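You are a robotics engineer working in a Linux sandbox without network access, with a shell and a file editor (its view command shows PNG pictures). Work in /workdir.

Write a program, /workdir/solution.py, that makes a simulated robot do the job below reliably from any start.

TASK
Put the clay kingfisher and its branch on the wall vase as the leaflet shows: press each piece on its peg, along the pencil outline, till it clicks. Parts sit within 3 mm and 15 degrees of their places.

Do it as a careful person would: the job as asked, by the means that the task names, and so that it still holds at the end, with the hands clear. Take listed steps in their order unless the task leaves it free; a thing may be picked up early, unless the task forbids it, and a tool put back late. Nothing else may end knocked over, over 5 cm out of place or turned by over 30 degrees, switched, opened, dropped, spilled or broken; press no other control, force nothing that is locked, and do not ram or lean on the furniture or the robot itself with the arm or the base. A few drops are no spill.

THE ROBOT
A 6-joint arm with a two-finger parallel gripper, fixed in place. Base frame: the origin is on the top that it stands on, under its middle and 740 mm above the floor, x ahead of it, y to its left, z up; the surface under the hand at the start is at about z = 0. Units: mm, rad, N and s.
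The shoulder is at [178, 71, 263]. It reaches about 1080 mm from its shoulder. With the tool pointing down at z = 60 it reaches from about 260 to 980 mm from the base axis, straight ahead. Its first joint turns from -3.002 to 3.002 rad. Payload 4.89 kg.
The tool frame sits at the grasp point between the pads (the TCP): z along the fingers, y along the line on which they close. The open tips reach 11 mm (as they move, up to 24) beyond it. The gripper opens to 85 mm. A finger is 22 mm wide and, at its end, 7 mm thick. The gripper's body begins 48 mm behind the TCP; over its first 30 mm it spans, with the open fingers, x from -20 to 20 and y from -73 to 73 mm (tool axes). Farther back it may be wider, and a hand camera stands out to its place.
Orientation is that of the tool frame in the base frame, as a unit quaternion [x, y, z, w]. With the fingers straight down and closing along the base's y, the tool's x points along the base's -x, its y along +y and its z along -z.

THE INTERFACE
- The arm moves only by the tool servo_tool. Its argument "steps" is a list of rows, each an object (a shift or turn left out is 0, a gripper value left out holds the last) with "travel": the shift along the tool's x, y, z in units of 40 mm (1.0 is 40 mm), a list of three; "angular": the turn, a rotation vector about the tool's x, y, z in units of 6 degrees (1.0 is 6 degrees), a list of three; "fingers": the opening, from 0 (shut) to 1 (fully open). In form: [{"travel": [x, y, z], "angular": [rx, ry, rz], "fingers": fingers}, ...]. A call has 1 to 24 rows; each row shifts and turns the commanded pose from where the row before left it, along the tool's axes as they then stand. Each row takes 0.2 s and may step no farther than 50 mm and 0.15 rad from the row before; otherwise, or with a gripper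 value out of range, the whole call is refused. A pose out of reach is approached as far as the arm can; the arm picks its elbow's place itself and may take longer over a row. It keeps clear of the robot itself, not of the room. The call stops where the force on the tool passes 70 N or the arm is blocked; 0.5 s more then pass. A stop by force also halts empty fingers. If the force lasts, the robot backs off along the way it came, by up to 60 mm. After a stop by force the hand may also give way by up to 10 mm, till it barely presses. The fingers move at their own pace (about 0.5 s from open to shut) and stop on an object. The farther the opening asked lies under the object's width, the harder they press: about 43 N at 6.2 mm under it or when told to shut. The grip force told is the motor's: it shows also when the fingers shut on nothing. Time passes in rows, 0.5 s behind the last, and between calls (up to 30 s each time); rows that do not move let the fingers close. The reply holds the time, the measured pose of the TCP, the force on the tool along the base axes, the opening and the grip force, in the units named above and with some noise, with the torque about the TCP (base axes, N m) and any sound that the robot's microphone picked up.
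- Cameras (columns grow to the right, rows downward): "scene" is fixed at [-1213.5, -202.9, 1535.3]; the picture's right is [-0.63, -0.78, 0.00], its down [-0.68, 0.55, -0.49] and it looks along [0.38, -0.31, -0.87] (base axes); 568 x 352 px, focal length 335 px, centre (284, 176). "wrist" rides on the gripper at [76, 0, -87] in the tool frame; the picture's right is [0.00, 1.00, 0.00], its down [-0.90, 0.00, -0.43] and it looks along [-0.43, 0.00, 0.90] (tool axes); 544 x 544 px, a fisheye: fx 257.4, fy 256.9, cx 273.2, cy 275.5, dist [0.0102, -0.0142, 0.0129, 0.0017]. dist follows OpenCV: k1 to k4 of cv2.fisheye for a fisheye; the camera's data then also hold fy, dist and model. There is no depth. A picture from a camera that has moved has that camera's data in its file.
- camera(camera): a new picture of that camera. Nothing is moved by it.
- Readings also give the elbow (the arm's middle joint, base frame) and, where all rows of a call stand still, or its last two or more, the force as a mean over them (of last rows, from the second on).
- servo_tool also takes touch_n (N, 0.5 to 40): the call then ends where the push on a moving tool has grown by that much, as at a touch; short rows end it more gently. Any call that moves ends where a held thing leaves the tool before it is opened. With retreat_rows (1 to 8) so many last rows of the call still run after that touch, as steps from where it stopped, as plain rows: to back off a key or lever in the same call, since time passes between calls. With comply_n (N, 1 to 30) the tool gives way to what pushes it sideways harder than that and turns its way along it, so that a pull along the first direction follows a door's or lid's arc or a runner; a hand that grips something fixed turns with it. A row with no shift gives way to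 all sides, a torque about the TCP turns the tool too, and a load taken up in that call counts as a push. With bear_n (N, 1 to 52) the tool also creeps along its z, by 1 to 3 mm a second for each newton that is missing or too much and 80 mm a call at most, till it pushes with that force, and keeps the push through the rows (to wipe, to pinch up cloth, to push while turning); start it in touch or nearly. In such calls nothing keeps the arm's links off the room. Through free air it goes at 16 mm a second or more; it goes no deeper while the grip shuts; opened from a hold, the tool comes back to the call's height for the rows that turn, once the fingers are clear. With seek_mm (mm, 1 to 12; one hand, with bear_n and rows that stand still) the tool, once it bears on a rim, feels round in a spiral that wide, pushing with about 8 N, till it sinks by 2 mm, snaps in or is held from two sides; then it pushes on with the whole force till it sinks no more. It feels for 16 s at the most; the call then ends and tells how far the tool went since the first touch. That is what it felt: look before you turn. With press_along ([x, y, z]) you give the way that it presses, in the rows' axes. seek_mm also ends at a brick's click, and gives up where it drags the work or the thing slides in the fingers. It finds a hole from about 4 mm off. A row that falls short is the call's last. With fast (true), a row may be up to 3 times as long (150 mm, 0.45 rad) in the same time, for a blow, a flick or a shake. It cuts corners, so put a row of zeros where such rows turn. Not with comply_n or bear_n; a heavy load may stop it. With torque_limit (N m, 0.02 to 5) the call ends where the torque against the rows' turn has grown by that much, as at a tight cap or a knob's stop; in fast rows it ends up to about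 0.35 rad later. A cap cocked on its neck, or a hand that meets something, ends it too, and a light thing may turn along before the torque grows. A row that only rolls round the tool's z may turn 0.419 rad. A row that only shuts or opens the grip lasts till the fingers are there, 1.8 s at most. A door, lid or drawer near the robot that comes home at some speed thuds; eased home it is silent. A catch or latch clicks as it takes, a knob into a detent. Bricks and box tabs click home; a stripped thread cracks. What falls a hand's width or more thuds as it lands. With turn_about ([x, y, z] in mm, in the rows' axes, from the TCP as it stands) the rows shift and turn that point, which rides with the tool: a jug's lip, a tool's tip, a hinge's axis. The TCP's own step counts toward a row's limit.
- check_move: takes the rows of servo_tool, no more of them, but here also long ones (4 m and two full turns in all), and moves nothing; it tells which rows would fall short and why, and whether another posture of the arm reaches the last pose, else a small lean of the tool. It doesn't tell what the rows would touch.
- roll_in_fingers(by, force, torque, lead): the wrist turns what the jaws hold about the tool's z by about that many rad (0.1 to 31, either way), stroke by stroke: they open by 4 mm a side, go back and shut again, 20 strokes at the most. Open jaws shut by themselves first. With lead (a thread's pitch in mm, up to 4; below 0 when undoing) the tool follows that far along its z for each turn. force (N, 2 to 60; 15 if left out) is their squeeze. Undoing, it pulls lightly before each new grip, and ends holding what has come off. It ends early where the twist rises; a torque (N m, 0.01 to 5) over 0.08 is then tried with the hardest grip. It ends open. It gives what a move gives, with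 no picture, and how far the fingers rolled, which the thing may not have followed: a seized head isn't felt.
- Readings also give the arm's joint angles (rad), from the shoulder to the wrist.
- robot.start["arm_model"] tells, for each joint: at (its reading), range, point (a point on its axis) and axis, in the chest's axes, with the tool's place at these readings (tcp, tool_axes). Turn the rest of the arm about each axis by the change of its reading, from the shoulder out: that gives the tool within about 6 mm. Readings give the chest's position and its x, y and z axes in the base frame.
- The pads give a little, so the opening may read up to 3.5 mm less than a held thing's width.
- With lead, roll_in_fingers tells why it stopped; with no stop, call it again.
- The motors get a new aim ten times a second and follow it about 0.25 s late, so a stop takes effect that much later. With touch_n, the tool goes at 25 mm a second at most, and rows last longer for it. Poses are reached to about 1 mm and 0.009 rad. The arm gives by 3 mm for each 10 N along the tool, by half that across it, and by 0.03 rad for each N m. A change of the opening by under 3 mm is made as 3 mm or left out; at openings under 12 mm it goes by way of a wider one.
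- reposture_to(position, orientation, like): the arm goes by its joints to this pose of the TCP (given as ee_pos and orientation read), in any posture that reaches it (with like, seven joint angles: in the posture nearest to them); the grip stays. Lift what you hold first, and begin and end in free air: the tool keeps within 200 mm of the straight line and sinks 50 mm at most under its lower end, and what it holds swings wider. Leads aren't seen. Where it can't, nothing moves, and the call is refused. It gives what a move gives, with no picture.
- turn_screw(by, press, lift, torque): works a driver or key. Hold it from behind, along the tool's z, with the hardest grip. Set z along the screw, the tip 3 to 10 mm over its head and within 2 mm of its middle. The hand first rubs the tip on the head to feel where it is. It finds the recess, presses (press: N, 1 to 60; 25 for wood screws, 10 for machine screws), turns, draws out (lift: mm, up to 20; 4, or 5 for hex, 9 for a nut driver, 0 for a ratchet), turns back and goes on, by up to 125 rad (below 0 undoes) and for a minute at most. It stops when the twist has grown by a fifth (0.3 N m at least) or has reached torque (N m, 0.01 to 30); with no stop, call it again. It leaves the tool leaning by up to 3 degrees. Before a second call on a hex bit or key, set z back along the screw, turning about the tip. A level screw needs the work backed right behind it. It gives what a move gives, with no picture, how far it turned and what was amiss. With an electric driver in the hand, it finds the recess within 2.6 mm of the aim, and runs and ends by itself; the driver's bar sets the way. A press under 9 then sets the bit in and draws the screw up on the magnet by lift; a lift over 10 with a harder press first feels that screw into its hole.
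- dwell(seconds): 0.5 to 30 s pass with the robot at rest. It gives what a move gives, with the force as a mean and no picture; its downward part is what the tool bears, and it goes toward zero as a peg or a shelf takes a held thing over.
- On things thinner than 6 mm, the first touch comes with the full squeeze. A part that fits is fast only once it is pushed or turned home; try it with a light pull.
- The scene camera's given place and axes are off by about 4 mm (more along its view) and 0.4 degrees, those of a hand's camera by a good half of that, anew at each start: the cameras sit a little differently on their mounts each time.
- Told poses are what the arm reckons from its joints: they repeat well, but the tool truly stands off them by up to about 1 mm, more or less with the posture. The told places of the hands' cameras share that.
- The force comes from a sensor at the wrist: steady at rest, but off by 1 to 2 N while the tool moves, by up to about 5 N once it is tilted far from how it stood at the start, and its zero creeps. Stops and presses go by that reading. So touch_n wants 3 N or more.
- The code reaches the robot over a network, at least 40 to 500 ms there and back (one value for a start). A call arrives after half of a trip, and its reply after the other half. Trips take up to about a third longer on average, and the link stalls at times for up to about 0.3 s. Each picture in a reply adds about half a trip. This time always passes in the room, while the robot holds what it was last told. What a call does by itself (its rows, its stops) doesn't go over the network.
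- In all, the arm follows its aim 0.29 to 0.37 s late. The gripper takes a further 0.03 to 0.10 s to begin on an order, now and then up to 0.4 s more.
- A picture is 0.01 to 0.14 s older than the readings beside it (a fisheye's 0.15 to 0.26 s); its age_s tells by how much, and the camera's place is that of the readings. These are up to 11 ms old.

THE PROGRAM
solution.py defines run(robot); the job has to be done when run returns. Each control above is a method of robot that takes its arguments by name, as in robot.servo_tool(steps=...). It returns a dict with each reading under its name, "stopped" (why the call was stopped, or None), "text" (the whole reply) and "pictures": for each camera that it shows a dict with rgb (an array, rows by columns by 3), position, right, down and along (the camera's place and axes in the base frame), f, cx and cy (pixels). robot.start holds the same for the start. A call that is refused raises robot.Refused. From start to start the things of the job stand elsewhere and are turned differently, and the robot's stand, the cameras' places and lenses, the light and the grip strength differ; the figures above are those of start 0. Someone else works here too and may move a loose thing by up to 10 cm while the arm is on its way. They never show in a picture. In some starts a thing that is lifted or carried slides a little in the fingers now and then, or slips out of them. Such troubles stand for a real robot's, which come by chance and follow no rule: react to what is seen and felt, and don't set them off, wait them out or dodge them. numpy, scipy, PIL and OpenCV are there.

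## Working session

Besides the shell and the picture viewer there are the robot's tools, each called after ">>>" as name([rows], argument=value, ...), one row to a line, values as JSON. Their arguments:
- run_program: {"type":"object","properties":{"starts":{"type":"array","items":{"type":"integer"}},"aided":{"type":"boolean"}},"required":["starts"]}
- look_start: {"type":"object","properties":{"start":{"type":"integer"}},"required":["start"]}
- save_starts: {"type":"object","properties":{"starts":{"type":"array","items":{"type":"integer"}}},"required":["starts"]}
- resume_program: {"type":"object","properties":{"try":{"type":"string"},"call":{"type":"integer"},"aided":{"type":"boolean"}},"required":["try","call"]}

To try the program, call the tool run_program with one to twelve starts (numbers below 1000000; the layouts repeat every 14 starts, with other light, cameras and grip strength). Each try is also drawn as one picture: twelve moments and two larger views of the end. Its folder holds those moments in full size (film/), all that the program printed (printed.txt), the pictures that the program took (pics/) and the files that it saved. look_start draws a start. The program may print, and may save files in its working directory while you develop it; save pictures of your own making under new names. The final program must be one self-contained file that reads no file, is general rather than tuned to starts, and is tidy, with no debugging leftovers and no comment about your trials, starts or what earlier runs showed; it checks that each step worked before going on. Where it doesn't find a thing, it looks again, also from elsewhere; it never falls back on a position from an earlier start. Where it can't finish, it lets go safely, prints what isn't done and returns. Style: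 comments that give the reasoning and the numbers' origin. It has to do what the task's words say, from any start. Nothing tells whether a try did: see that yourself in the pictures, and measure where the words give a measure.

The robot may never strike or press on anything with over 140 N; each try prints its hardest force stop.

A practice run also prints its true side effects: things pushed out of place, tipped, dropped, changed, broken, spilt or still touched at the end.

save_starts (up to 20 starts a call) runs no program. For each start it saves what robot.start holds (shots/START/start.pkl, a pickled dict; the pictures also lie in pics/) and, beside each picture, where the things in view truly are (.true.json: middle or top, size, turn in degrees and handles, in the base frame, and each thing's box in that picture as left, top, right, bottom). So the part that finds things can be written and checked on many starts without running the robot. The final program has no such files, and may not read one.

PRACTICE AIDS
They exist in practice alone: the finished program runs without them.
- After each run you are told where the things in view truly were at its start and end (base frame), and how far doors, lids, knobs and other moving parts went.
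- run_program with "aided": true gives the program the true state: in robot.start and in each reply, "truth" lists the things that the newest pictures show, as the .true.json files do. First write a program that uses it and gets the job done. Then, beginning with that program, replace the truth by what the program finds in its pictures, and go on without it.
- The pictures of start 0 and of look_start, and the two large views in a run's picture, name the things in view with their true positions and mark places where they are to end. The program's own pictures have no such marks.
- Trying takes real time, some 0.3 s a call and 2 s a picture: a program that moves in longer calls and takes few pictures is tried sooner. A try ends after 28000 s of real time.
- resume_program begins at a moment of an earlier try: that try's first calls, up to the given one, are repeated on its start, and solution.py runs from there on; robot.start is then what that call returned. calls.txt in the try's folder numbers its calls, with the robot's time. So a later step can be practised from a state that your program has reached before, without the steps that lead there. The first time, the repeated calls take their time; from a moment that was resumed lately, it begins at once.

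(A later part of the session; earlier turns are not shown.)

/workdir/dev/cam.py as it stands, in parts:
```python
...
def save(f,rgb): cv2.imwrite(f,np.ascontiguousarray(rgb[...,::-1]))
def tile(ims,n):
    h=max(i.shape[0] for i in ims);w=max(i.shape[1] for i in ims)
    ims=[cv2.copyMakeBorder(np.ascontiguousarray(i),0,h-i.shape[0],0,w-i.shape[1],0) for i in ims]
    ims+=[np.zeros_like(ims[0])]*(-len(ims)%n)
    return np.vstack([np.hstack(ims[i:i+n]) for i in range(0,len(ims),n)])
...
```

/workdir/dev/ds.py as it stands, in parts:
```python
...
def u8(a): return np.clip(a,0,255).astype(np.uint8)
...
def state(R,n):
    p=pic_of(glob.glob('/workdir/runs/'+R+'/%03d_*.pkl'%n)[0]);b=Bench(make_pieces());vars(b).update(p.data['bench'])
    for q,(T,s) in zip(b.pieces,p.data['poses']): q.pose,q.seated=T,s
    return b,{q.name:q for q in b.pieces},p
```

```bash
cd /workdir && cat src/60_bench.py src/70_look.py src/80_grips.py; ls src dev
```

```text
# ---------------------------------------------------------------- the bench

def rectangle(left, right, front, back):
    return np.array([(left, front), (right, front), (right, back), (left, back)], float)


ROBOT_PLATE = rectangle(-200, 152, -218, 137)  # the arm's own mounting plate, 93 mm high
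BOARD = rectangle(-135, 135, -160, 160)
LEAFLET = rectangle(-210, 210, 0, 195)  # its frame is at the middle of its lower edge
LEAFLET_HEIGHT, LEAFLET_SLOPE = 265.0, 1.7


def mosaic(pictures, grid):
    """The pictures blended on a level grid, the nearest weighing most, and which cells show."""
    weights = [(p.at(grid, p.unhidden(6)) > 0.99) / norm(grid - p.pose[:3, 3]) ** 4 for p in pictures]
    total = sum(weights)
    blend = sum(w[..., None] * p.at(grid) for w, p in zip(weights, pictures))
    return blend / (total[..., None] + 1e-20), total > 0


class Bench:
    """What is known to stand on the bench."""

    def __init__(self, pieces):
        self.pieces = pieces
        self.vase = self.leaflet = self.top = None
        self.boards = []

    def place_vase(self, vase):
        self.vase = vase
        for piece in self.pieces:
            if piece.seated:
                piece.pose = vase @ piece.seat

    def map(self, pictures):
        """Find the boards, the leaflet and the bench's own edges in pictures from above."""
        half, spacing = np.array([800, 600]), 4.0
        grid = level_grid(self.vase, *half, spacing, BOARD_HEIGHT / 2)
        rgb, seen = mosaic(pictures, grid)
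        # Round the vase, the less red half of all that shows is the green bench top.
        near = shades(rgb)[seen & (norm(grid - self.vase[:3, 3]) < 450)]
        top_shade = np.median(near[near[:, 0] < np.median(near[:, 0])], 0)
        red, green, bright = np.moveaxis(shades(rgb) - top_shade, -1, 0)
        wood = ramp(red, 0.05, 0.14) * ramp(green, -0.1, -0.02)
        pale = ramp(red - green + bright, 0.2, 0.35)
        bare = 2 * (1 - np.maximum(wood, pale)) * ramp(green, -0.18, -0.1) - 1

        def cells(T, outline):
            local = apply(inverse(self.vase) @ T, at_height(outline, 0))[:, :2]
            return grown(filled(seen.shape, (local + half) / spacing), 3)

        unknown = seen & ~cells(self.vase, VASE_OUTLINE)
        slab = np.vstack([at_height(BOARD, 0), at_height(BOARD, BOARD_HEIGHT)])
        self.boards = []
        for _ in range(2):
            board, match = match_outline(grid, unknown * 2 * wood - seen, unknown * bare,
                                         BOARD, around(180)[:90])
            if match > 0.35:  # a board gets 0.6 to 0.8
                flat = (0, 0, FIXED, FIXED, FIXED, 0)
                self.boards.append(fit_edges(pictures, slab, board, (8, 5, 3), flat, 150)[0])
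                unknown &= ~cells(board, BOARD)
        patches, _ = ndimage.label(grown(grown(seen & ((bare > 0) | ~unknown), -3), 3))
        top = grid[patches == np.bincount(patches[patches > 0]).argmax()][:, :2]
        self.top = cv2.boxPoints(cv2.minAreaRect(top.astype(np.float32)))
        unknown &= cells(np.eye(4), self.top)
        self.leaflet, _ = match_outline(grid, unknown * -bare, unknown * bare,
                                        LEAFLET * [1, 0.6], np.radians(range(-12, 13)))

    def fixtures(self):
        """The relief of all but the pieces."""
        relief = Relief()

        def add(T, outline, height):
            relief.add(apply(T, at_height(outline, 0)), height)

        add(np.eye(4), ROBOT_PLATE, 95)
        if self.vase is None:
            return relief
        add(self.vase, VASE_OUTLINE, FACE)
        for board in self.boards:
            add(board, BOARD, BOARD_HEIGHT)
        # Till it is mapped, give a wide berth to the place beyond the vase's neck where it stands.
        mapped = self.leaflet is not None
        leaflet = self.leaflet if mapped else self.vase @ pose([0, 140, 0])
        add(leaflet, LEAFLET * (1.02 if mapped else 1.3), lambda xy: np.minimum(
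            LEAFLET_HEIGHT, 12 + LEAFLET_SLOPE * (xy - leaflet[:2, 3]) @ leaflet[:2, 1]))
        if mapped:  # the bench stands in a corner: walls rise at its back and at its far end
            for a, b in zip(self.top, np.roll(self.top, 1, 0)):
                out = unit((a + b) / 2 - self.top.mean(0))
                if (out @ self.vase[:2, :2]).max() > 0.7:
                    relief.add(np.array([a, b, b + 300 * out, a + 300 * out]), Relief.WALL)
        return relief

    def relief(self, without=None):
        relief = self.fixtures()
        for piece in self.pieces:
            if piece.pose is not None and piece is not without:
                points = apply(piece.pose, piece.points)
                relief.add(points[hull_of(points[:, :2])], points[:, 2].max())
        return relief

    def inset(self, point):
        """How far a point lies inside the bench's edges."""
        return cv2.pointPolygonTest(self.top, point[:2].tolist(), True)

    def leads(self, pictures, piece, ground):
        """Pictures and points of the ground where the piece might lie, the likeliest first."""
        found = []
        for picture in pictures:
            for promise, pixel in likely_pixels(picture, piece):
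                ray = picture.rays(pixel)
                path = picture.pose[:3, 3] + np.arange(0, 600, 2.0)[:, None] * ray
                point = path[(path[:, 2] - ground.under(path) < THICK / 2).argmax()]
                level = ground.under(point)
                if level in (0, BOARD_HEIGHT, FACE) and point[2] < level + THICK and self.inset(point) > 5:
                    # The vase's pegs and lines look promising too, and slanting views mislead.
                    weight = promise * ray[2] ** 4 * (0.3 if level == FACE else 1)
                    found.append((weight, picture, np.r_[point[:2], level]))
        return [lead[1:] for lead in sorted(found, key=lambda lead: -lead[0])]

    def spot(self, pictures, wanted, least):
        """Give rough poses to those wanted pieces that show at least so plainly, the plainest first."""
        ground, doubtful = self.fixtures(), []

        def free(piece, point):
            return not (any(p.covers(point) for p in self.pieces if p.pose is not None)
                        or any(norm((point - place)[:2]) < 15 for place in piece.refuted))

        for piece in sorted(wanted, key=lambda p: -norm(TINTS[p.colour])):  # gaudy ones first
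            leads = (lead for lead in self.leads(pictures, piece, ground) if free(piece, lead[1]))
            for picture, point in islice(leads, 10):
                T, plain = spot_piece(picture, piece, point)
                doubtful.append((plain, piece, T))
                if plain > 0.6 and free(piece, apply(T, piece.middle)):
                    piece.pose = T
                    break
        for plain, piece, T in sorted(doubtful, key=lambda sighting: -sighting[0]):
            if plain > least and piece.pose is None and free(piece, apply(T, piece.middle)):
                piece.pose = T


# ---------------------------------------------------------------- looking

class Eyes:
    """Takes the hand camera to where it has to look."""

    def __init__(self, arm, bench):
        self.arm, self.bench, self.home = arm, bench, arm.pose
        self.calibrated = False
        told = arm.robot.start["pictures"]["wrist"]
        self.mount = inverse(arm.pose) @ pose(told["position"], np.c_[told["right"], told["down"], told["along"]])

    def picture(self):
        data = self.arm.listen(self.arm.robot.camera(camera="wrist"))["pictures"]["wrist"]
        return Picture(data, self.arm.pose, self.arm.gap, self.mount)

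    def viewpoints(self, target, distance, earlier):
        """Tool poses that show the target clear of the fingers, the best first.

        A first view should be from straight above; further ones from well apart, for depth.
        """
        here, rated = posture_of(self.arm.pose), []
        taken = [unit(picture.pose[:3, 3] - target) for picture in earlier]
        hands = [(pointing_down((0, 0, 0), yaw, pitch) @ pose(-CAMERA[:3, 3]), pitch)
                 for yaw in around(12) for pitch in (-0.25, 0, 0.25, 0.5, 0.8)]
        sights = [(UP, 0)] + [(np.sin(lean) * heading(side) + np.cos(lean) * UP, lean)
                              for lean in (0.25, 0.5, 0.7) for side in around(12)]
        for sight, lean in sights:
            line = target + np.arange(25, distance, 5.0)[:, None] * sight
            if self.arm.relief.clearance(line, 9) < 0:
                continue
            apart = min([norm(sight - other) for other in taken], default=1)
            cost = 6 * abs(lean - (0.5 if taken else 0)) + 12 * max(0, 0.5 - apart)
            for hand, pitch in hands:
                up, aside, ahead = -sight @ (hand @ CAMERA)[:3, :3]
                T = shifted(hand, target + distance * sight)
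                if 0 < up < 0.7 * ahead and abs(aside) < 0.55 * ahead and in_reach(T):
                    effort = abs(posture_of(T) - here)[3:] @ [0.5, 0.5, 0.3]
                    rated.append((cost + effort + 0.5 * abs(pitch), T))
        return [T for _, T in sorted(rated, key=lambda pair: pair[0])]

    def look_at(self, target, distance, earlier=()):
        """A picture of the target, or None if the arm can't get a view of it."""
        if self.arm.gap < OPEN - 3:
            self.arm.set_gap(OPEN)
        hand = Hand(OPEN)
        free = (T for T in self.viewpoints(target, distance, earlier)
                if hand.room(self.arm.relief, T, 20) > 15)
        for T in islice(free, 25):
            if self.arm.can_go(T):
                self.arm.travel(T, margin=30)
                return self.picture()
        return None

    def find_vase(self):
        """Find the vase by its shape and confirm it by its pencil lines.

        Nothing may be known of the room yet, so the hand looks round from where it began, leaves
        that place only for the vase, and stays higher than the leaflet's 265 mm on the way.
        """
        arm, bench, high = self.arm, self.bench, 330.0
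        for pitch, roll in product((0, -0.3), (0, 1.6, -1.6, 2.7)):
            lookout = pointing_down([*self.home[:2, 3], high], posture_of(self.home)[0] + np.pi + roll, pitch)
            if not in_reach(lookout):
                continue
            arm.move(raised(arm.pose, high - arm.pose[2, 3]))
            arm.travel(lookout)
            vase, match = spot_vase(self.picture())
            if match < 0.1:
                continue
            over = pointing_down([*vase[:2, 3], high], np.arctan2(vase[1, 3], vase[0, 3]) + np.pi)
            over = shifted(over, -70 * over[:3, 0])  # the camera over it, not the fingers
            if not in_reach(over):
                continue
            arm.travel(over)
            vase, match = spot_vase(self.picture())
            if match < 0.3 or norm(vase[:2, 3] - over[:2, 3]) > 220:
                continue
            close = camera_at(apply(vase, [0, -10, FACE]), 160, yaw_of(vase) - np.pi / 2, 0.4)
            arm.travel(shifted(close, (high - close[2, 3]) * UP))
            arm.travel(close)
            vase[2, 3] = 0 if bench.vase is None else bench.vase[2, 3]
            if self.confirm_vase(vase):
                return
        raise Trouble("the vase wasn't found")

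    def confirm_vase(self, vase):
        """Note the vase's pose if its pencil lines show about where they should; tells if they do."""
        picture, fits = self.picture(), []
        # Till it is calibrated, the camera may sit far enough off along its view to change the scale.
        for depth in (0,) if self.calibrated else range(-12, 13, 3):
            mount = self.mount @ pose(depth * UP)
            picture.pose = picture.tool @ mount
            fits.append((mount, *track_vase(picture, vase, self.bench.pieces, 20, 6)))
        mount, vase, agreeing = max(fits, key=lambda fit: fit[2])
        if agreeing < 0.25:  # about 0.7 if right and 0.1 if wrong
            return False
        self.mount = mount
        self.bench.place_vase(vase)
        self.arm.relief = self.bench.relief()
        return True

    def calibrate(self):
        """Learn the camera's mount and the vase's exact pose from all round; tells if that worked."""
        arm, bench, pictures = self.arm, self.bench, []
        middle = apply(bench.vase, [0, -25, FACE])
        for degrees, pitch in ((-90, 0.3), (-90, 0.9), (20, 0.3), (-40, 0), (-90, -0.3), (-140, 0.5),
                               (-200, 0.1), (-270, 0)):
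            T = camera_at(middle, 165, yaw_of(bench.vase) + np.radians(degrees), pitch)
            if in_reach(T) and arm.can_go(T):
                arm.travel(T)
                pictures.append(self.picture())
        if len(pictures) < 3:
            return False
        mount, vase, misfit = fit_mount(pictures, self.mount, bench.vase, bench.pieces)
        if misfit < 0.25:  # a good fit leaves 0.1 mm
            self.mount, bench.vase, self.calibrated = mount, vase, True
        return self.calibrated

    def survey(self):
        """Map the bench round the vase and note where the pieces lie."""
        bench, pictures = self.bench, []
        for x, y in ((0, -200), (-310, -200), (-310, 60), (0, 30), (290, 60), (290, -200)):
            place = apply(bench.vase, [x, y, 30])
            for share in (0, 0.2, 0.4):  # where the arm can't get, look from nearer the vase
                picture = self.look_at(place + share * (apply(bench.vase, [0, -150, 30]) - place), 260)
                if picture is not None:
                    pictures.append(picture)
                    break
        bench.map(pictures)
        bench.spot(pictures, bench.pieces, 0.25)
        self.arm.relief = bench.relief()

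    def get_bearings(self):
        self.arm.relief = self.bench.relief()
        for _ in range(3):
            try:
                self.find_vase()
                if self.calibrate():
                    return self.survey()
            except Trouble as trouble:
                print(trouble)
        raise Trouble("the vase couldn't be measured")

    def search(self, piece):
        """Places to look for a piece: the whole bench, beginning round where it was last known."""
        places = level_grid(self.bench.vase, 600, 330, 150).reshape(-1, 3) + 25 * UP
        places = [place for place in places if self.bench.inset(place) > 20]
        here = self.bench.vase[:3, 3] if piece.last_known is None else piece.last_known
        start = here
        while places:
            here = places.pop(np.argmin(norm(places - here) + norm(places - start)))
            if self.arm.relief.under(here) < FACE + 3 * THICK:
                yield here

    def measure(self, piece):
        """Look from three sides where the piece is thought to be; tells whether it lies there."""
        bench, pictures = self.bench, []
        piece.last_known = piece.centre
        self.arm.relief = bench.relief()
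        for count in range(1, 5):
            picture = self.look_at(piece.last_known, 150, pictures) or self.look_at(piece.last_known, 210, pictures)
            if picture is None:
                break
            pictures.append(picture)
            if count == 1:  # it may have been moved since
                piece.pose = None
                bench.spot(pictures, [piece], 0.12)
                if piece.pose is None:
                    break
                if norm(piece.centre - piece.last_known) > 40:
                    return False
            if count >= 3:
                ground = piece.centre * [1, 1, 0] + apply(piece.pose, piece.points)[:, 2].min() * UP
                T, merit = measure_piece(pictures, piece, ground)
                if merit > (0.58 if count == 3 else 0.45) and max(presence(p, piece, T) for p in pictures) > 0.25:
                    piece.pose = at_rest(pictures, piece, T, bench.relief(without=piece))
                    return True
        piece.refuted.append(piece.last_known)
        piece.pose = None
        return False

    def locate(self, piece):
        """Find the piece and measure how it lies."""
        places = self.search(piece)
        for _ in range(12):
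            while piece.pose is None:
                place = next(places, None)
                if place is None:
                    piece.refuted = []
                    raise Trouble("it wasn't found")
                picture = self.look_at(place, 200)
                if picture is not None:
                    self.bench.spot([picture], [piece], 0.25)
            if self.measure(piece):
                piece.refuted = []
                return
        raise Trouble("it couldn't be made out")


# ---------------------------------------------------------------- ways to hold and to lay down

PAD = 11.0  # half a finger's width
PITCHES = np.radians([0, 15, -15, 30, -30, 45, -45, -55, 60, 70])  # beyond, the hand meets the bench
OPENINGS = ((14, 3), (10, 2), (6, 1))  # mm wider than the piece, and mm kept free round the fingers


def backed(T, by):
    return T @ pose(-by * UP)


class Grip:
    """A way to hold a piece: jaws that close along `across`, their tips' middle at `tips`.

    Both are in the piece's frame. The hand is pitched about the jaws' line, and as it comes
    that line may be turned out of the piece's plane by `slack`, which the squeeze puts right.
    `tool` and `closed` are the tool's poses in the piece's frame before and after that.
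    """

    def __init__(self, piece, across, tips, pitch=0.0, slack=(0, 0, 0)):
        closed = pose(tips, np.c_[np.cross(across, -UP), across, -UP]) @ pose(turn=[0, pitch, 0])
        coming = pose(tips, slack) @ shifted(closed, -tips)
        x, _, z = apply(inverse(coming), piece.skin).T
        inside = np.minimum(PAD - abs(x), -z)  # how far within the pads' rims
        between = inside >= min(0, inside.max())
        skin, inside = piece.skin[between], inside[between]
        y = (skin - tips) @ across
        self.width, self.hold = np.ptp(y), 1.0
        # A pad that touches with its rim alone, or up at the shoulder, squeezes the piece out;
        # a full hold is on 5 mm of wall and well inside the pad.
        for side in (y.min(), y.max()):
            firm = (abs(y - side) < 0.35) & (inside > 1) & (skin[:, 2] < WALL)
            self.hold = min(self.hold, ramp(len(set(skin[firm, 2])), 0, 5)
                            * ramp(inside[firm].max(initial=0), -2, 5.5))
        tcp = pose([0, y.min() + self.width / 2, -tip_reach(self.width)])
        self.tool, self.closed = coming @ tcp, closed @ tcp

    def room(self, relief, T, spare, beside):
        """How far the hand could sink as it comes to a piece at T and closes."""
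        T, hand = T @ self.tool, Hand(min(OPEN, self.width + spare))
        return min(Hand(self.width).room(relief, T),
                   *(hand.room(relief, backed(T, by), beside) for by in (0, 10, 25)))

    def opening(self, relief, T):
        """The widest opening at which the hand can get round a piece at T, or None."""
        if self.width < OPEN - 5 and all(in_reach(backed(T @ self.tool, by)) for by in (0, 25)):
            for spare, beside in OPENINGS:
                if self.room(relief, T, spare, beside) > 1:
                    return min(OPEN, self.width + spare)
        return None


@cache
def seating_grips(piece):
    """The upright grip that leaves the fingers room on the vase, with the camera to either side."""
    return [Grip(piece, side * piece.across, piece.grip + 2 * UP) for side in (1, -1)]


def deepest_grips(piece, relief, across, pitch):
    """Grips at several places along the piece, each as deep as the ground lets it be, with costs."""
    up, along = piece.pose[2, :3], np.cross(across, -UP)
    lean = np.cross(up, across) * (up @ across)  # about the turn that would level the jaws' line
    pitch += np.arctan2(-up @ along, up @ UP)  # now counted from the piece's own upright
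    slacks = (0, 0.5, 1) if norm(lean) > 0.08 else (0,)
    offsets = [offset for offset in (0, 5, -5, 11, -11, 18, -18, 26, -26) if abs(offset) < piece.radius + 6]
    for offset, slack in product(offsets, slacks):
        tips, slack = piece.middle + offset * along - 5 * up, slack * unit(lean) * min(norm(lean), 0.35)
        deep = Grip(piece, across, tips, pitch, slack)
        if in_reach(piece.pose @ deep.tool):
            for spare, beside in OPENINGS[1:]:
                rise = max(0, 1.3 - deep.room(relief, piece.pose, spare, beside))
                grip = Grip(piece, across, tips + rise * up, pitch, slack)
                if grip.hold > 0.35:
                    yield 3 * (1 - grip.hold) + abs(offset) / 40 + 2 * norm(slack) - spare / 10, grip


def moving_grips(piece, relief):
    """The best grip for each line of the jaws and each pitch, with its cost."""
    lines = {round(360 * (spin / piece.symmetry + quarter / 4)) % 360
             for spin in range(piece.symmetry) for quarter in range(4)}
    for degrees, pitch in product(lines, PITCHES):
        across = apply(pose(turn=np.radians(degrees) * UP), piece.across)
        lean = abs(piece.pose[2, :3] @ across)
        if lean < 0.7:
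            endwise = piece.symmetry == 1 and degrees % 180 > 0
            for cost, grip in sorted(deepest_grips(piece, relief, across, pitch), key=lambda pair: pair[0]):
                if grip.opening(relief, piece.pose):
                    yield cost + 0.5 * abs(pitch) + 2 * lean + endwise * grip.width / 30, grip
                    break


def releases(piece, held, width):
    """Ways to let go of a piece that is at `held` in the tool frame, as cost, pitch and TCP height.

    Seen along the jaws, a piece that is let go rolls on while its middle sinks. It should end
    face up, or else on a side, from where the next turn gets it there.
    """
    angles = around(180)
    down = np.c_[-np.sin(angles), 0 * angles, np.cos(angles)]  # in the tool frame, for each pitch
    points, hand = apply(held, piece.points), Hand(width + 4)
    heights = ((points - apply(held, piece.middle)) @ down.T).max(0)

    def rest(i):
        while (lower := min((i, i - 1, i + 1), key=lambda j: heights[j % 180])) != i:
            i = lower
        return i % 180

    for pitch in np.radians(range(-56, 72, 2)):
        i = round(pitch / angles[1])
        end = rest(i)
        if rest(i - 5) == end == rest(i + 5):  # 10 degrees of error mustn't change the outcome
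            lowest = (points @ down[i]).max()
            height = max(lowest, (hand.fingers @ down[i]).max() + 1.2, (hand.rest @ down[i]).max() + 4.2)
            fall = height - lowest + heights[i] - heights[end]
            facing = -down[end] @ held[:3, 2]
            yield 3 * (1 - facing) + fall / 5 + 0.3 * abs(pitch) + max(0, heights[end] - 13), pitch, height


dev:
base.py
build.sh
cam.py
ds.py
e1.py
e2.py
e3.py
e4.py
e5.py
e6.py
e7.py
fitmap.py
hook.py
lg
log.py
map.pkl
pegs.py
py
shapedata.py
shapes.py
show.py
sol.py
t1.py
t_measure.py
t_spot.py

src:
10_kit.py
20_arm.py
30_camera.py
40_edges.py
50_pieces.py
60_bench.py
70_look.py
80_grips.py
90_job.py
```

```bash
cd /workdir && cat dev/lg dev/log.py dev/ds.py dev/show.py dev/build.sh
```

```text
#!/bin/bash
# condensed log: dev/lg rundir [pattern-of-piece] 
awk -v P="$2" '/^mount/{on=(P==""||$0~P)} on' runs/$1/log.txt | grep -v '^      \|^    pic\|^locate\|^measure\|^line_up\|^mount' | cut -c1-${W:-140}


# ======== dev logging
import pickle, time, traceback
_NAMES={'body':'clay kingfisher body','head':'clay kingfisher head','tail':'clay kingfisher tail','beak':'clay kingfisher beak','eye':'clay kingfisher eye','wing':'clay kingfisher wing','twig':'short clay twig','branch':'long clay branch','yellow leaf':'yellow clay leaf','green leaf':'green clay leaf','fish':'clay fish'}
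_S=dict(n=0,truth=[],tag='x',vase=None,notes=[]);_LOG=open('log.txt','w')
np.set_printoptions(suppress=True,linewidth=200,legacy='1.25')
def _log(*a): _print(*a,file=_LOG,flush=True)
_print=print
def print(*a): _log('!!',*a);_S['notes'].append(' '.join(map(str,a)))
def _picture(self):
    rep=self.arm.listen(self.arm.robot.camera(camera="wrist"));d=dict(rep["pictures"]["wrist"])
    _S['truth']=rep.get('truth') or []
    d.update(tool=self.arm.pose,gap=self.arm.gap,mount=self.mount,truth=_S['truth'],tag=_S['tag'],vase=self.bench.vase,held=_S['job'].held,bench={k:v for k,v in vars(self.bench).items() if k!='pieces'},poses=[(p.pose,p.seated) for p in self.bench.pieces])
    pickle.dump(d,open(f'{_S["n"]:03d}_{_S["tag"].replace(" ","-")}.pkl','wb'));_log('    pic',_S['n'],'ee_pos' in rep and (np.array(rep['ee_pos'])-self.arm.pose[:3,3]).round(1));_S['n']+=1
    return Picture(d,self.arm.pose,self.arm.gap,self.mount)
Eyes.picture=_picture
_sv=Arm.servo
def _servo(self,rows,**o):
    r=_sv(self,rows,**o);rep=self.reply
    ex=[l for l in rep['text'].splitlines() if l.startswith(('heard','the tool went')) or 'reach' in l]
    _log('      %.1f'%rep['time_s'],len(rows),o or '',self.pose[:3,3].round(1),'F',self.force.round(0),'gap',self.gap,ex or '',(rep['stopped'] or '')[:70])
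    if not r and not o: _log('      posture',posture_of(self.pose).round(2),rep.get('joint angles'))
    return r
Arm.servo=_servo
def _true(piece,near):
    L=[t for t in _S['truth'] if t['name']==_NAMES.get(piece.name,'pink clay flower')]
    return min(L,key=lambda t:norm(t['centre']-near),default=None)
def _box(piece): return np.r_[(piece.outline.max(0)+piece.outline.min(0))/2,6]
def _d(T): return f'{T[:3,3].round(1)} {np.degrees(turn_of(T)).round(0)}'
def _after(C,name,fn):
    f=getattr(C,name)
    def g(self,*a,**k):
        j=_S['job'];pre=(None if j.held is None else j.held.copy(),j.bench.vase);r=f(self,*a,**k);fn(j,a,r,pre);return r
    setattr(C,name,g)
def _loc(j,a,r,pre):
    piece=a[0];t=_true(piece,piece.centre);_S['piece']=piece
    _log('  located',piece.centre.round(1),'tilt %.0f yaw %.0f'%tuple(np.degrees([tilt_of(piece.pose),yaw_of(piece.pose)])),t and ('err',(apply(piece.pose,_box(piece))-t['centre']).round(1),t['tilt'],t['yaw']))
_after(Eyes,'locate',_loc)
_after(Job,'look_in_hand',lambda j,a,r,pre:_log('  inhand',r,np.round(_S['shares'][-5:],2),_d(inverse(pre[0])@j.held)))
_after(Job,'take',lambda j,a,r,pre:r and _log('  took width %.1f gap %.1f hold %.2f'%(a[1].width,j.arm.gap,a[1].hold),'tilt %.0f'%np.degrees(np.pi-tilt_of(j.arm.pose)),'held',_d(j.held)))
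_pu=Arm.push
def _push(self,n,**o):
    j=_S['job'];at=lambda:j.held is not None and _d(inverse(j.bench.vase@_S['piece'].seat)@self.pose@j.held)
    b=at();_pu(self,n,**o);_log('  push',n,o or '',b,'->',at(),self.snaps)
    if o: _S['seeks']=_S.get('seeks',[])+[_S['piece'].name]
Arm.push=_push
_fe=fit_edges
def fit_edges(*a,**k):
    r=_fe(*a,**k);_S['shares']=_S.get('shares',[])[-5:]+[r[1]];return r
_tv=track_vase
def track_vase(p,v,*a):
    r=_tv(p,v,*a);_log('  vase',_d(inverse(v)@r[0]),'%.2f'%r[1]);return r
def _wrap(C,name):
    f=getattr(C,name)
    def g(self,*a,**k):
        _S['tag']=a[0].name+' '+name if a and isinstance(a[0],Piece) else name
        _log(name,a[0].name if a and isinstance(a[0],Piece) else '');r=f(self,*a,**k);return r
    setattr(C,name,g)
for _n in 'mount lay_down move_to_better_place line_up drag_clear press_home recover inspect'.split(): _wrap(Job,_n)
for _n in 'find_vase survey measure locate'.split(): _wrap(Eyes,_n)
_mp=measure_piece
def measure_piece(P,piece,g):
    T,m=_mp(P,piece,g);_log('  merit %.2f'%m,[round(presence(p,piece,T),2) for p in P]);return T,m
_init=Job.__init__
def _i(self,robot): _init(self,robot);_S['job']=self
Job.__init__=_i
_run=run
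def run(robot):
    t0=time.process_time()
    try: _run(robot)
    except Exception: _log(traceback.format_exc());_print(traceback.format_exc()[-500:])
    j=_S['job'];_print('NOT SEATED',[p.name for p in j.bench.pieces if not p.seated],'t',j.arm.reply['time_s'],'cpu',round(time.process_time()-t0),'pics',_S['n'],'seeks',_S.get('seeks'),[n[:70] for n in _S['notes'][:8]])
import sys,glob,pickle,os
sys.path.insert(0,'/workdir/dev')
from sol import *
import sol
from cam import save,tile
RUNS={}
for d in sorted(glob.glob('/workdir/runs/01[01]_start*')):
    RUNS[int(d.split('start')[1])%14]=d
def pic_of(f,mount=None):
    d=pickle.load(open(f,'rb'))
    m=d['mount'] if mount is None else mount
    if norm(m[:3,3])<30: m=inverse(d['tool'])@pose(d['position'],np.c_[d['right'],d['down'],d['along']])@m
    p=Picture(d,d['tool'],d['gap'],m);p.truth=d['truth'];p.tag=d['tag'];p.file=f;p.data=d
    return p
def dataset(k,pat):
    d=RUNS[k] if isinstance(k,int) else k
    vase,mount=pickle.load(open(d+'/vase.pk','rb'))
    return vase,[pic_of(f,mount) for f in sorted(glob.glob(d+'/[0-9]*_'+pat+'.pkl'))]
def u8(a): return np.clip(a,0,255).astype(np.uint8)
NAMES={'body':'clay kingfisher body','head':'clay kingfisher head','tail':'clay kingfisher tail','beak':'clay kingfisher beak','eye':'clay kingfisher eye','wing':'clay kingfisher wing','twig':'short clay twig','branch':'long clay branch','yellow leaf':'yellow clay leaf','green leaf':'green clay leaf','flower':'pink clay flower','fish':'clay fish'}
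SHORT={v:k for k,v in NAMES.items()}
def closeups(k):
    """list of (short name, truth, pictures)"""
    vase,P=dataset(k,'p[01]*');out=[]
    for tag in sorted({p.tag for p in P}):
        Q=[p for p in P if p.tag==tag];w=tag.split();name=' '.join(w[1:-2]);xy=np.array(w[-2:],float)
        ts=[min([t for t in q.truth if t['name']==name],key=lambda t:norm(t['centre'][:2]-xy),default=None) for q in Q]
        if any(t is None or norm(t['centre'][:2]-xy)>3 for t in ts): continue
        out.append((SHORT[name],ts[0],Q))
    return vase,out
def kit(): return {('flower' if 'flower' in p.name else p.name):p for p in make_pieces()}
def true_pose(pc,t):
    o=pc.outline;c=np.r_[(o.max(0)+o.min(0))/2,0]
    return pose([*t['centre'][:2],t['foot_top_z'][0]],np.radians(t['yaw'])*UP)@pose(-c)
def allclose(ks=range(14)):
    for k in ks:
        vase,C=closeups(k)
        for n,t,Q in C: yield k,vase,n,t,Q
np.set_printoptions(suppress=True,linewidth=200,legacy='1.25')
def crop(p,c,half,size=260,curves=(),dots=None):
    d=unit(c-p.pose[:3,3]);r=unit(np.cross(d,UP+[1e-3,0,0]));u=np.cross(d,r)
    a=(np.arange(size)+.5)/size*2*half-half
    g=c+a[None,:,None]*r+a[:,None,None]*u
    im=u8(cv2.remap(p.rgb,p.project(g).astype(np.float32),None,cv2.INTER_CUBIC)).copy()
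    D=norm(c-p.pose[:3,3])
    for P,col in zip(curves,((255,0,0),(0,255,255),(255,255,0))):
        s=P-p.pose[:3,3];uv=(np.c_[s@r,s@u]/(s@d)[:,None]*D+half)/(2*half)*size-.5
        for q in uv: cv2.circle(im,(int(q[0]*16),int(q[1]*16)),12,col,-1,cv2.LINE_AA,4)
    return im
def state(R,n):
    p=pic_of(glob.glob('/workdir/runs/'+R+'/%03d_*.pkl'%n)[0]);b=Bench(make_pieces());vars(b).update(p.data['bench'])
    for q,(T,s) in zip(b.pieces,p.data['poses']): q.pose,q.seated=T,s
    return b,{q.name:q for q in b.pieces},p
from ds import *
R='/workdir/runs/'+sys.argv[1]+'/'
ims=[]
for n in sys.argv[2:]:
    p=pic_of(glob.glob(R+'%03d_*.pkl'%int(n))[0]); im=u8(p.rgb[30:430,72:472]).copy();cv2.putText(im,n+' '+p.tag,(5,15),0,.5,(255,255,255));ims.append(im)
save('/tmp/a.png',tile(ims,min(4,len(ims))))
cd /workdir; cat src/*.py > dev/sol.py; cat src/*.py $@ > solution.py
```

```bash
cd /workdir && W=170 dev/lg 015_start8 wing | head -70; cat runs/015_start8/printed.txt | head -30
```

```text
!! wing: the body isn't there to take it
recover wing
!! wing: the body isn't there to take it
recover wing
!! wing: the body isn't there to take it
recover wing
!! wing: the body isn't there to take it
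recover wing
!! wing: the body isn't there to take it
recover wing
!! wing: the body isn't there to take it
recover wing
  merit 0.83 [0.83, 0.78, 0.86]
  located [486.8 -88.6  18. ] tilt 0 yaw 49 ('err', array([ 0.3, -0.6,  0. ]), 0, 50.0)
  took width 26.9 gap 27.3 hold 0.75 tilt 0 held [ 0.3  0.1 25.7] [-139. -114.   -0.]
  inhand True [0.89 0.47 0.58 0.29 0.43] [-0.2  0.1  0. ] [0. 0. 0.]
Traceback (most recent call last):
  File "solution.py", line 1774, in run
    try: _run(robot)
  File "solution.py", line 1697, in run
    job.do()
    ~~~~~~^^
  File "solution.py", line 1679, in do
    self.keep_trying(piece)
    ~~~~~~~~~~~~~~~~^^^^^^^
  File "solution.py", line 1652, in keep_trying
    step(piece)
    ~~~~^^^^^^^
  File "solution.py", line 1761, in g
    _log(name,a[0].name if a and isinstance(a[0],Piece) else '');r=f(self,*a,**k);return r
  File "solution.py", line 1624, in mount
    self.line_up(piece)
    ~~~~~~~~~~~~^^^^^^^
  File "solution.py", line 1761, in g
    _log(name,a[0].name if a and isinstance(a[0],Piece) else '');r=f(self,*a,**k);return r
  File "solution.py", line 1560, in line_up
    vase, agreeing = track_vase(picture, bench.vase, bench.pieces, 10, 3, apply(arm.pose, arm.load))
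  File "solution.py", line 1756, in track_vase
    r=_tv(p,v,*a);_log('  vase',_d(inverse(v)@r[0]),'%.2f'%r[1]);return r
  File "solution.py", line 671, in track_vase
    vase = match_lines(picture, bare, vase, points, reach, np.radians(range(-degrees, degrees + 1)))
  File "solution.py", line 638, in match_lines
    drawing[cells[:, 1], cells[:, 0]] = 1 / len(points)
ZeroDivisionError: division by zero

^^^^^^^^^^^^^^^^^^^^^^^^^^^^^^^^^^^^
  File "solution.py", line 1756, in track_vase
    r=_tv(p,v,*a);_log('  vase',_d(inverse(v)@r[0]),'%.2f'%r[1]);return r
  File "solution.py", line 671, in track_vase
    vase = match_lines(picture, bare, vase, points, reach, np.radians(range(-degrees, degrees + 1)))
  File "solution.py", line 638, in match_lines
    drawing[cells[:, 1], cells[:, 0]] = 1 / len(points)
                                        ~~^~~~~~~~~~~~~
ZeroDivisionError: division by zero

NOT SEATED ['wing'] t 1514.9 cpu 76 pics 140 seeks None ["wing: the body isn't there to take it", "wing: the body isn't there to take it", "wing: the body isn't there to take it", "wing: the body isn't there to take it", "wing: the body isn't there to take it", "wing: the body isn't there to take it"]
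```

```bash
cd /workdir && grep -n '^mount\|^inspect\|^!!' runs/015_start8/log.txt | uniq -f1 | head -40 | tr '\n' ';'; echo; awk '/^mount body/{c++} c>=1' runs/015_start8/log.txt | head -75 | cut -c1-170
```

```text
58:mount body;405:mount head;443:mount tail;478:mount beak;518:mount eye;556:mount wing;557:!! wing: the body isn't there to take it;561:mount wing;562:!! wing: the body isn't there to take it;566:mount wing;567:!! wing: the body isn't there to take it;571:mount wing;572:!! wing: the body isn't there to take it;576:mount wing;577:!! wing: the body isn't there to take it;581:mount wing;582:!! wing: the body isn't there to take it;586:mount twig;625:mount branch;662:mount yellow leaf;698:mount green leaf;734:mount left flower;799:mount lower flower;839:mount upper flower;909:mount fish;949:inspect ;955:mount body;1037:mount wing;
mount body
locate body
      108.5 14  [ 557.3 -399.8  120.1] F [-0.  0.  0.] gap 85.2  
    pic 17 False
      113.4 10  [ 429.2 -492.2  138.2] F [-0.  1. -0.] gap 85.2  
    pic 18 False
measure body
      117.3 11  [ 283.3 -367.    80.8] F [ 1. -0.  0.] gap 85.2  
    pic 19 False
      121.0 7  [ 345.3 -330.2   62.8] F [-0. -0.  0.] gap 85.2  
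    pic 20 False
      123.8 7  [ 318.5 -429.    62.4] F [ 0.  1. -0.] gap 85.2  
    pic 21 False
  merit 0.70 [0.54, 0.34, 0.68]
  located [ 347.5 -406.5   15.8] tilt 14 yaw 173 ('err', array([ 0.5,  0.9, -3. ]), 15, 173.0)
move_to_better_place body
      128.7 2  [ 318.5 -429.1   62.4] F [-0.  1.  0.] gap 63.9  
      133.6 20  [ 343.1 -405.3   56.6] F [-0.  0.  0.] gap 63.9  
      135.4 5  [ 344.4 -405.2   44.1] F [0. 0. 1.] gap 63.9  
      137.5 6 {'touch_n': 8} [ 346.1 -406.1   31.6] F [ 0. -0.  1.] gap 63.9  
      139.6 2  [ 346.1 -406.1   31.9] F [0. 0. 1.] gap 50.1  
  took width 49.9 gap 50.1 hold 1.00 tilt 7 held [-0.5 -1.9 22.4] [ 111. -129.  -12.]
      141.4 5  [ 345.8 -406.1   51.2] F [-0.  1. -1.] gap 50.1  
    pic 22 False
  inhand True [0.87 0.8  0.4  0.19 0.5 ] [0.2 0.2 0.1] [ 0. -0.  0.]
lay_down body
      147.0 21  [ 769.  -635.    50.1] F [-1.  0.  0.] gap 50.1  
      149.0 6 {'touch_n': 5} [ 768.5 -635.8   35.2] F [-0. -0.  1.] gap 50.1  
      150.5 2  [ 768.7 -635.6   34.2] F [-0.  0.  1.] gap 60.0  
      152.5 6  [ 763.2 -632.2   61.8] F [ 0.  1. -0.] gap 60.0  
mount body
locate body
measure body
      154.0 2  [ 763.3 -632.1   61.7] F [ 0.  1. -0.] gap 84.9  
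      159.8 23  [ 770.7 -562.1   82.7] F [ 0. -0. -0.] gap 84.9  
    pic 23 False
      163.0 7  [ 734.6 -625.2   64. ] F [0. 0. 0.] gap 84.9  
    pic 24 False
      166.2 9  [ 737.  -572.2   64.9] F [0. 0. 0.] gap 85.2  
    pic 25 False
  merit 0.81 [0.69, 0.78, 0.7]
  located [ 770.6 -637.8   18. ] tilt 0 yaw -122 ('err', array([ 0.3, -0.2, -2. ]), 0, -121.0)
move_to_better_place body
      169.0 2  [ 737.  -572.2   64.9] F [ 0. -0.  1.] gap 63.9  
      174.4 23  [ 753.1 -604.7   60. ] F [-0.  1. -0.] gap 63.9  
      179.9 23  [ 765.8 -633.7   59.6] F [-1.  1.  0.] gap 63.9  
      181.7 5  [ 767.5 -634.9   48.8] F [-0.  1.  1.] gap 63.9  
      183.7 6 {'touch_n': 8} [ 770.5 -637.6   36. ] F [-0.  1.  1.] gap 63.9  
      185.8 2  [ 770.4 -637.6   36.2] F [-1.  1.  1.] gap 50.1  
  took width 49.9 gap 50.1 hold 0.88 tilt 15 held [-4.   1.9 24. ] [129. 111.  17.]
      187.7 5  [ 770.5 -637.5   55.8] F [-0.  0. -1.] gap 50.1  
    pic 26 False
  inhand True [0.83 0.81 0.56 0.11 0.41] [-0.2  0.2  0. ] [ 0.  0. -0.]
lay_down body
      190.1 5  [ 770.4 -638.2   52.3] F [-0.  1. -1.] gap 50.1  
      192.3 7 {'touch_n': 5} [ 770.  -639.    36.7] F [0. 0. 0.] gap 50.1  
      193.8 2  [ 770.1 -639.    36.7] F [-0.  0.  0.] gap 60.0  
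      196.1 7  [ 764.7 -634.5   64.1] F [-0.  1. -0.] gap 60.0  
mount body
locate body
measure body
      197.5 2  [ 764.7 -634.4   64. ] F [0. 1. 0.] gap 84.9  
      200.3 8  [ 704.5 -600.7   81.4] F [ 1.  0. -0.] gap 84.9  
    pic 27 False
      203.5 7  [ 766.4 -565.3   62.6] F [-0. -0. -0.] gap 84.9  
    pic 28 False
      207.7 14  [ 703.9 -604.2   63.7] F [1. 0. 0.] gap 84.9  
    pic 29 False
  merit 0.84 [0.87, 0.72, 0.74]
  located [ 769.5 -639.    18. ] tilt 0 yaw -121 ('err', array([-0.8, -0.4, -2. ]), 0, -121.0)
move_to_better_place body
      210.5 2  [ 703.9 -604.2   63.8] F [1. 1. 0.] gap 63.9  
      214.6 16  [ 755.8 -627.5   58.5] F [-1.  2.  0.] gap 63.9  
      216.5 5  [ 761.  -631.1   47.9] F [-1.  2.  1.] gap 63.9  
      217.9 3  [ 760.4 -632.    47.9] F [-1.  1.  1.] gap 63.9  
```

```bash
cd /workdir; W=150 dev/lg 015_start5 'green' | head -24; echo ----; W=150 dev/lg 015_start12 'yellow|flower' | uniq | head -60
```

```text
  merit 0.84 [0.8, 0.78, 0.87]
  located [ 847.4 -587.6   18. ] tilt 0 yaw -17 ('err', array([-0.6,  0.5,  0. ]), 0, -17.0)
move_to_better_place green leaf
drag_clear green leaf
  merit 0.88 [0.81, 0.86, 0.91]
  located [ 883.2 -588.3   18. ] tilt 0 yaw -17 ('err', array([ 0.2, -0.2,  0. ]), 0, -17.0)
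move_to_better_place green leaf
drag_clear green leaf
  merit 0.89 [0.9, 0.85, 0.9]
  located [ 919.1 -588.6   18. ] tilt 0 yaw -17 ('err', array([ 0.1, -0.5,  0. ]), 0, -17.0)
move_to_better_place green leaf
drag_clear green leaf
  merit 0.85 [0.76, 0.85, 0.82]
  located [ 954.3 -587.9   18. ] tilt 0 yaw -17 ('err', array([0.2, 0.2, 0. ]), 0, -17.0)
move_to_better_place green leaf
drag_clear green leaf
!! green leaf: the fingers can't get at it
recover green leaf
  merit 0.86 [0.83, 0.84, 0.76]
  located [ 954.2 -587.9   18. ] tilt 0 yaw -17 ('err', array([0.2, 0.3, 0. ]), 0, -17.0)
move_to_better_place green leaf
drag_clear green leaf
!! green leaf: the fingers can't get at it
recover green leaf
----
  merit 0.85 [0.75, 0.81, 0.86]
  located [ 531.3 -872.7    6. ] tilt 0 yaw 34 ('err', array([-0.6, -0.2,  0. ]), 0, 35.0)
move_to_better_place yellow leaf
drag_clear yellow leaf
  merit 0.85 [0.8, 0.9, 0.81]
  located [ 544.8 -877.1    6. ] tilt 0 yaw 32 ('err', array([-0.1,  0.4,  0. ]), 0, 33.0)
move_to_better_place yellow leaf
drag_clear yellow leaf
  merit 0.89 [0.79, 0.89, 0.85]
  located [ 579.8 -876.9    6. ] tilt 0 yaw 33 ('err', array([-0.1, -0.5,  0. ]), 0, 33.0)
move_to_better_place yellow leaf
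drag_clear yellow leaf
  merit 0.87 [0.79, 0.85, 0.84]
  located [ 614.2 -876.9    6. ] tilt 0 yaw 33 ('err', array([-0.8,  0.5,  0. ]), 0, 33.0)
move_to_better_place yellow leaf
drag_clear yellow leaf
  merit 0.85 [0.81, 0.84, 0.89]
  located [ 614.2 -877.6    6. ] tilt 0 yaw 32 ('err', array([-0.8, -0.2,  0. ]), 0, 33.0)
move_to_better_place yellow leaf
drag_clear yellow leaf
  merit 0.81 [0.86, 0.85, 0.84]
  located [ 614.4 -878.2    6. ] tilt 0 yaw 32 ('err', array([-0.6,  0.2,  0. ]), 0, 33.0)
move_to_better_place yellow leaf
drag_clear yellow leaf
  merit 0.83 [0.87, 0.85, 0.85]
  located [ 614.4 -878.6    6. ] tilt 0 yaw 32 ('err', array([-0.6, -0.2,  0. ]), 0, 33.0)
move_to_better_place yellow leaf
drag_clear yellow leaf
  merit 0.81 [0.88, 0.85, 0.85]
  located [ 614.1 -879.     6. ] tilt 0 yaw 32 ('err', array([-0.9,  0.4,  0. ]), 0, 33.0)
move_to_better_place yellow leaf
drag_clear yellow leaf
  merit 0.81 [0.85, 0.85, 0.82]
  located [ 614.4 -879.7    6. ] tilt 0 yaw 32 ('err', array([-0.5, -0.3,  0. ]), 0, 33.0)
move_to_better_place yellow leaf
drag_clear yellow leaf
  merit 0.80 [0.86, 0.82, 0.84]
  located [ 614.3 -880.4    6. ] tilt 0 yaw 32 ('err', array([-0.7, -0. ,  0. ]), 0, 33.0)
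move_to_better_place yellow leaf
drag_clear yellow leaf
  merit 0.81 [0.84, 0.84, 0.83]
  located [ 614.1 -881.     6. ] tilt 0 yaw 32 ('err', array([-0.8,  0.4,  0. ]), 0, 33.0)
move_to_better_place yellow leaf
drag_clear yellow leaf
  merit 0.80 [0.83, 0.85, 0.84]
  located [ 614.2 -881.7    6. ] tilt 0 yaw 32 ('err', array([-0.8, -0.3,  0. ]), 0, 32.0)
move_to_better_place yellow leaf
drag_clear yellow leaf
  merit 0.73 [0.92, 0.92, 0.9]
  located [ 691.6 -487.3   18. ] tilt 0 yaw 121 ('err', array([-0.7,  0.1,  0. ]), 0, -166.0)
  took width 23.7 gap 23.7 hold 0.75 tilt 0 held [-0.3  0.5 26.4] [-28. 178.   0.]
  inhand True [0.89 0.4  0.19 0.35 0.2 ] [ 0.1 -0.1  0. ] [ 0. -0. -0.]
  vase [-0.1 -0.3  0. ] [0. 0. 0.] 0.95
  push 20  [ 0.2 -0.   1.1] [0. 0. 0.] -> [ 0.1  0.  -0.3] [ 0. -0.  0.] 10
  merit 0.77 [0.94, 0.92, 0.92]
  located [ 578.  -601.2   18. ] tilt 0 yaw 136 ('err', array([-1.4,  0.2,  0. ]), 0, -8.0)
  took width 23.7 gap 23.7 hold 0.75 tilt 0 held [-0.1 -0.5 26.5] [ 29. 178.   0.]
  inhand True [0.86 0.82 0.82 0.28 0.23] [-0.2  0.1 -0. ] [-0.  0.  0.]
  vase [ 0.6 -0.   0. ] [ 0.  0. -0.] 0.98
  push 20  [-0.1 -0.2  0.8] [-0.  0.  0.] -> [-0.4  0.1 -0.4] [-0.  0.  0.] 11
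```

```bash
cd /workdir && W=150 dev/lg 015_start1 'body|tail' | head -40; echo ---; W=150 dev/lg 015_start7 'body' | head -30
```

```text
  merit 0.82 [0.85, 0.86, 0.91]
  located [ 363.2 -177.6   11.5] tilt 8 yaw 115 ('err', array([-0.7,  0.1, -3.3]), 10, 115.0)
move_to_better_place body
  took width 49.9 gap 50.0 hold 1.00 tilt 5 held [ 1.3  1.9 22.1] [133. 114.   8.]
  inhand True [0.89 0.78 0.55 0.08 0.46] [ 0.  -0.6  0. ] [ 0.  0. -0.]
lay_down body
  merit 0.90 [0.86, 0.62, 0.9]
  located [ 402.2 -343.5    6. ] tilt 0 yaw 58 ('err', array([-0.5, -0.1, -2. ]), 0, 58.0)
  took width 49.9 gap 50.0 hold 0.75 tilt 0 held [-0.1  1.9 23.1] [136. 117.   1.]
  inhand True [0.82 0.73 0.54 0.26 0.46] [0.2 0.5 0. ] [ 0. -0.  0.]
  vase [-0.  -0.2  0. ] [ 0.  0. -0.] 0.92
  push 20  [0.4 0.1 1.1] [-0. -0. -0.] -> [-0.1  0.3  1.1] [-0. -0. -0.] 0
  inhand False [0.54 0.55 0.64 0.13 0.48] [ 0.8 -3.7 -0. ] [-0.  0. -0.]
!! body: its hole didn't find the peg
recover body
lay_down body
  merit 0.89 [0.86, 0.68, 0.9]
  located [ 398.1 -341.3    6. ] tilt 0 yaw 59 ('err', array([-0.6,  0.1, -2. ]), 0, 59.0)
  took width 49.9 gap 50.0 hold 0.75 tilt 0 held [-0.   1.9 22.8] [136. 117.  -0.]
  inhand True [0.75 0.69 0.56 0.2  0.53] [0.1 0.5 0. ] [ 0. -0.  0.]
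  vase [0.1 0.2 0. ] [0. 0. 0.] 0.92
  push 20  [0.2 0.  1.1] [ 0.  0. -0.] -> [-0.3  0.2  1.2] [ 0. -0. -0.] 0
  inhand True [0.54 0.57 0.34 0.16 0.43] [0.9 2.3 0. ] [0. 0. 0.]
press_home body
  push 36  False -> False 1
  merit 0.88 [0.97, 0.9, 0.94]
  located [ 503.6 -138.7   18. ] tilt 0 yaw -1 ('err', array([-1. , -0.3,  0. ]), 0, -1.0)
  took width 20.7 gap 21.2 hold 0.54 tilt 0 held [ 4.9  0.1 26.5] [135. 119.   1.]
!! tail: the arm didn't arrive (stopped in row 7: the held thing left the tool; the commanded pose is now the measured one)
recover tail
  merit 0.59 [0.7, 0.67, 0.69]
  located [ 576.8 -210.9    6. ] tilt 180 yaw 148 ('err', array([-0.3, -0.5,  0. ]), 180, 148.0)
move_to_better_place tail
drag_clear tail
!! tail: the fingers can't get at it
recover tail
  merit 0.69 [0.76, 0.76, 0.72]
  located [ 576.3 -210.6    6. ] tilt 180 yaw 148 ('err', array([-0.8, -0.1,  0. ]), 180, 148.0)
move_to_better_place tail
drag_clear tail
---
  merit 0.78 [0.71, 0.82, 0.52]
  located [327.1 -49.2  18. ] tilt 0 yaw 98 ('err', array([ 0.4, -0.9, -2. ]), 0, 98.0)
move_to_better_place body
  took width 49.9 gap 50.2 hold 0.88 tilt 15 held [-4.1  1.9 24.1] [129. 110.  17.]
  inhand True [0.92 0.87 0.58 0.07 0.4 ] [ 0.1  0.1 -0. ] [-0. -0.  0.]
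lay_down body
!! body: the arm didn't arrive (stopped in row 6: the held thing left the tool; the commanded pose is now the measured one)
recover body
  merit 0.77 [0.82, 0.83, 0.7]
  located [356.4 -83.6  18. ] tilt 0 yaw 97 ('err', array([ 0.8, -0.3, -2. ]), 0, 97.0)
  took width 49.9 gap 50.2 hold 0.75 tilt 0 held [ 0.1  1.9 23.4] [137. 117.  -0.]
  inhand True [0.72 0.26 0.47 0.36 0.38] [0.2 0.5 0. ] [ 0.  0. -0.]
  vase [ 0.2 -0.4  0. ] [ 0.  0. -0.] 0.89
  push 20  [ 0.1 -0.1  0.9] [-0. -0.  0.] -> [-0.5  0.6  0.9] [-0. -0.  0.] 0
  inhand False [0.6  0.5  0.67 0.22 0.39] [ 0.5 -3.7  0. ] [ 0. -0. -0.]
!! body: its hole didn't find the peg
recover body
lay_down body
  merit 0.89 [0.84, 0.74, 0.86]
  located [ 453.4 -663.1    6. ] tilt 0 yaw 39 ('err', array([ 0.4, -1.1, -2. ]), 0, 39.0)
  took width 49.9 gap 50.2 hold 0.75 tilt 0 held [-0.2  1.9 22.7] [136. 118.  -0.]
  inhand True [0.77 0.31 0.47 0.31 0.36] [0.1 0.4 0. ] [0. 0. 0.]
  vase [-0.2 -0.   0. ] [0. 0. 0.] 0.93
  push 20  [0.1 0.3 0.9] [-0.  0.  0.] -> [-0.4  0.2  0.8] [-0. -0.  0.] 0
  inhand True [0.66 0.66 0.45 0.25 0.41] [ 0.6  2.5 -0. ] [-0.  0. -0.]
press_home body
  push 36  False -> False 1
```

```bash
cd /workdir && ls runs/015_start1 | grep tail | head -12 | tr '\n' ' '; ls runs/015_start12 | grep upper | head -5 | tr '\n' ' '; W=150 dev/lg 015_start12 'upper' | uniq | head -12; awk '/^drag_clear yellow/{c++} c==5||c==1' runs/015_start12/log.txt | grep -A6 '^drag' | cut -c1-230
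```

```text
039_tail-measure.pkl 040_tail-measure.pkl 041_tail-measure.pkl 042_tail-locate.pkl 043_tail-measure.pkl 044_tail-measure.pkl 045_tail-measure.pkl 046_tail-measure.pkl 047_tail-measure.pkl 048_tail-measure.pkl 049_tail-measure.pkl 050_tail-measure.pkl 119_upper-flower-measure.pkl 120_upper-flower-measure.pkl 121_upper-flower-measure.pkl 122_upper-flower-measure.pkl 123_upper-flower-measure.pkl   merit 0.81 [0.91, 0.87, 0.91]
  located [ 866.5 -459.3    6. ] tilt 0 yaw -84 ('err', array([-0.5, -0.8,  0. ]), 0, -157.0)
move_to_better_place upper flower
drag_clear upper flower
!! upper flower: the fingers can't get at it
recover upper flower
  merit 0.80 [0.92, 0.91, 0.91]
  located [ 866.6 -459.2    6. ] tilt 0 yaw 131 ('err', array([-0.8,  0.2,  0. ]), 0, -157.0)
move_to_better_place upper flower
drag_clear upper flower
!! upper flower: the fingers can't get at it
recover upper flower
drag_clear yellow leaf
      857.1 2  [ 491.5 -811.5   50.2] F [ 0. -0.  0.] gap 0.0  
      862.5 22  [ 513.  -842.7   44.6] F [1. 0. 0.] gap 0.0  
      867.8 22  [ 531.1 -860.9   52.6] F [ 1. -0.  1.] gap 0.0  
      870.4 11 {'touch_n': 3} [ 531.3 -860.8   35.3] F [ 2. -0.  2.] gap 0.0  stopped in row 9: the force on the tool changed by as much as was aske
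      875.3 20 {'bear_n': 4, 'press_along': [-0.49999999999999994, -0.0, 0.8660254037844387]} [ 565.5 -860.6   28.9] F [1. 0. 1.] gap 0.0  
      877.5 6  [ 565.3 -860.5   59. ] F [ 2. -1.  0.] gap 0.0  
--
drag_clear yellow leaf
      1002.2 2  [ 542.3 -781.5   64.4] F [ 1.  0. -0.] gap 0.0  
      1005.9 14  [ 581.9 -835.7   50.5] F [ 0. -0.  0.] gap 0.0  
      1009.4 13  [ 608.1 -867.7   52.3] F [1. 0. 1.] gap 0.0  
      1011.8 10 {'touch_n': 3} [ 608.2 -868.    36.1] F [ 1. -0.  2.] gap 0.0  stopped in row 8: the force on the tool changed by as much as was aske
      1016.7 20 {'bear_n': 4, 'press_along': [0.49999999999999994, -0.0, 0.8660254037844387]} [ 594.1 -835.8   26.3] F [ 2. -1.  4.] gap 0.0  
      1018.8 6  [ 593.9 -835.6   54.7] F [ 1. -0.  1.] gap 0.0  
```

```bash
cd /workdir; cat > /tmp/s.py <<'E'
from ds import *
ims=[]
for R,n in (('015_start1',43),('015_start1',44),('015_start12',119),('015_start12',120)):
    b,P,p=state(R,n);im=u8(p.rgb[30:430,72:472]).copy();ims.append(im)
save('/tmp/a.png',tile(ims,4))
E
dev/py /tmp/s.py
```

```text
(no output)
```

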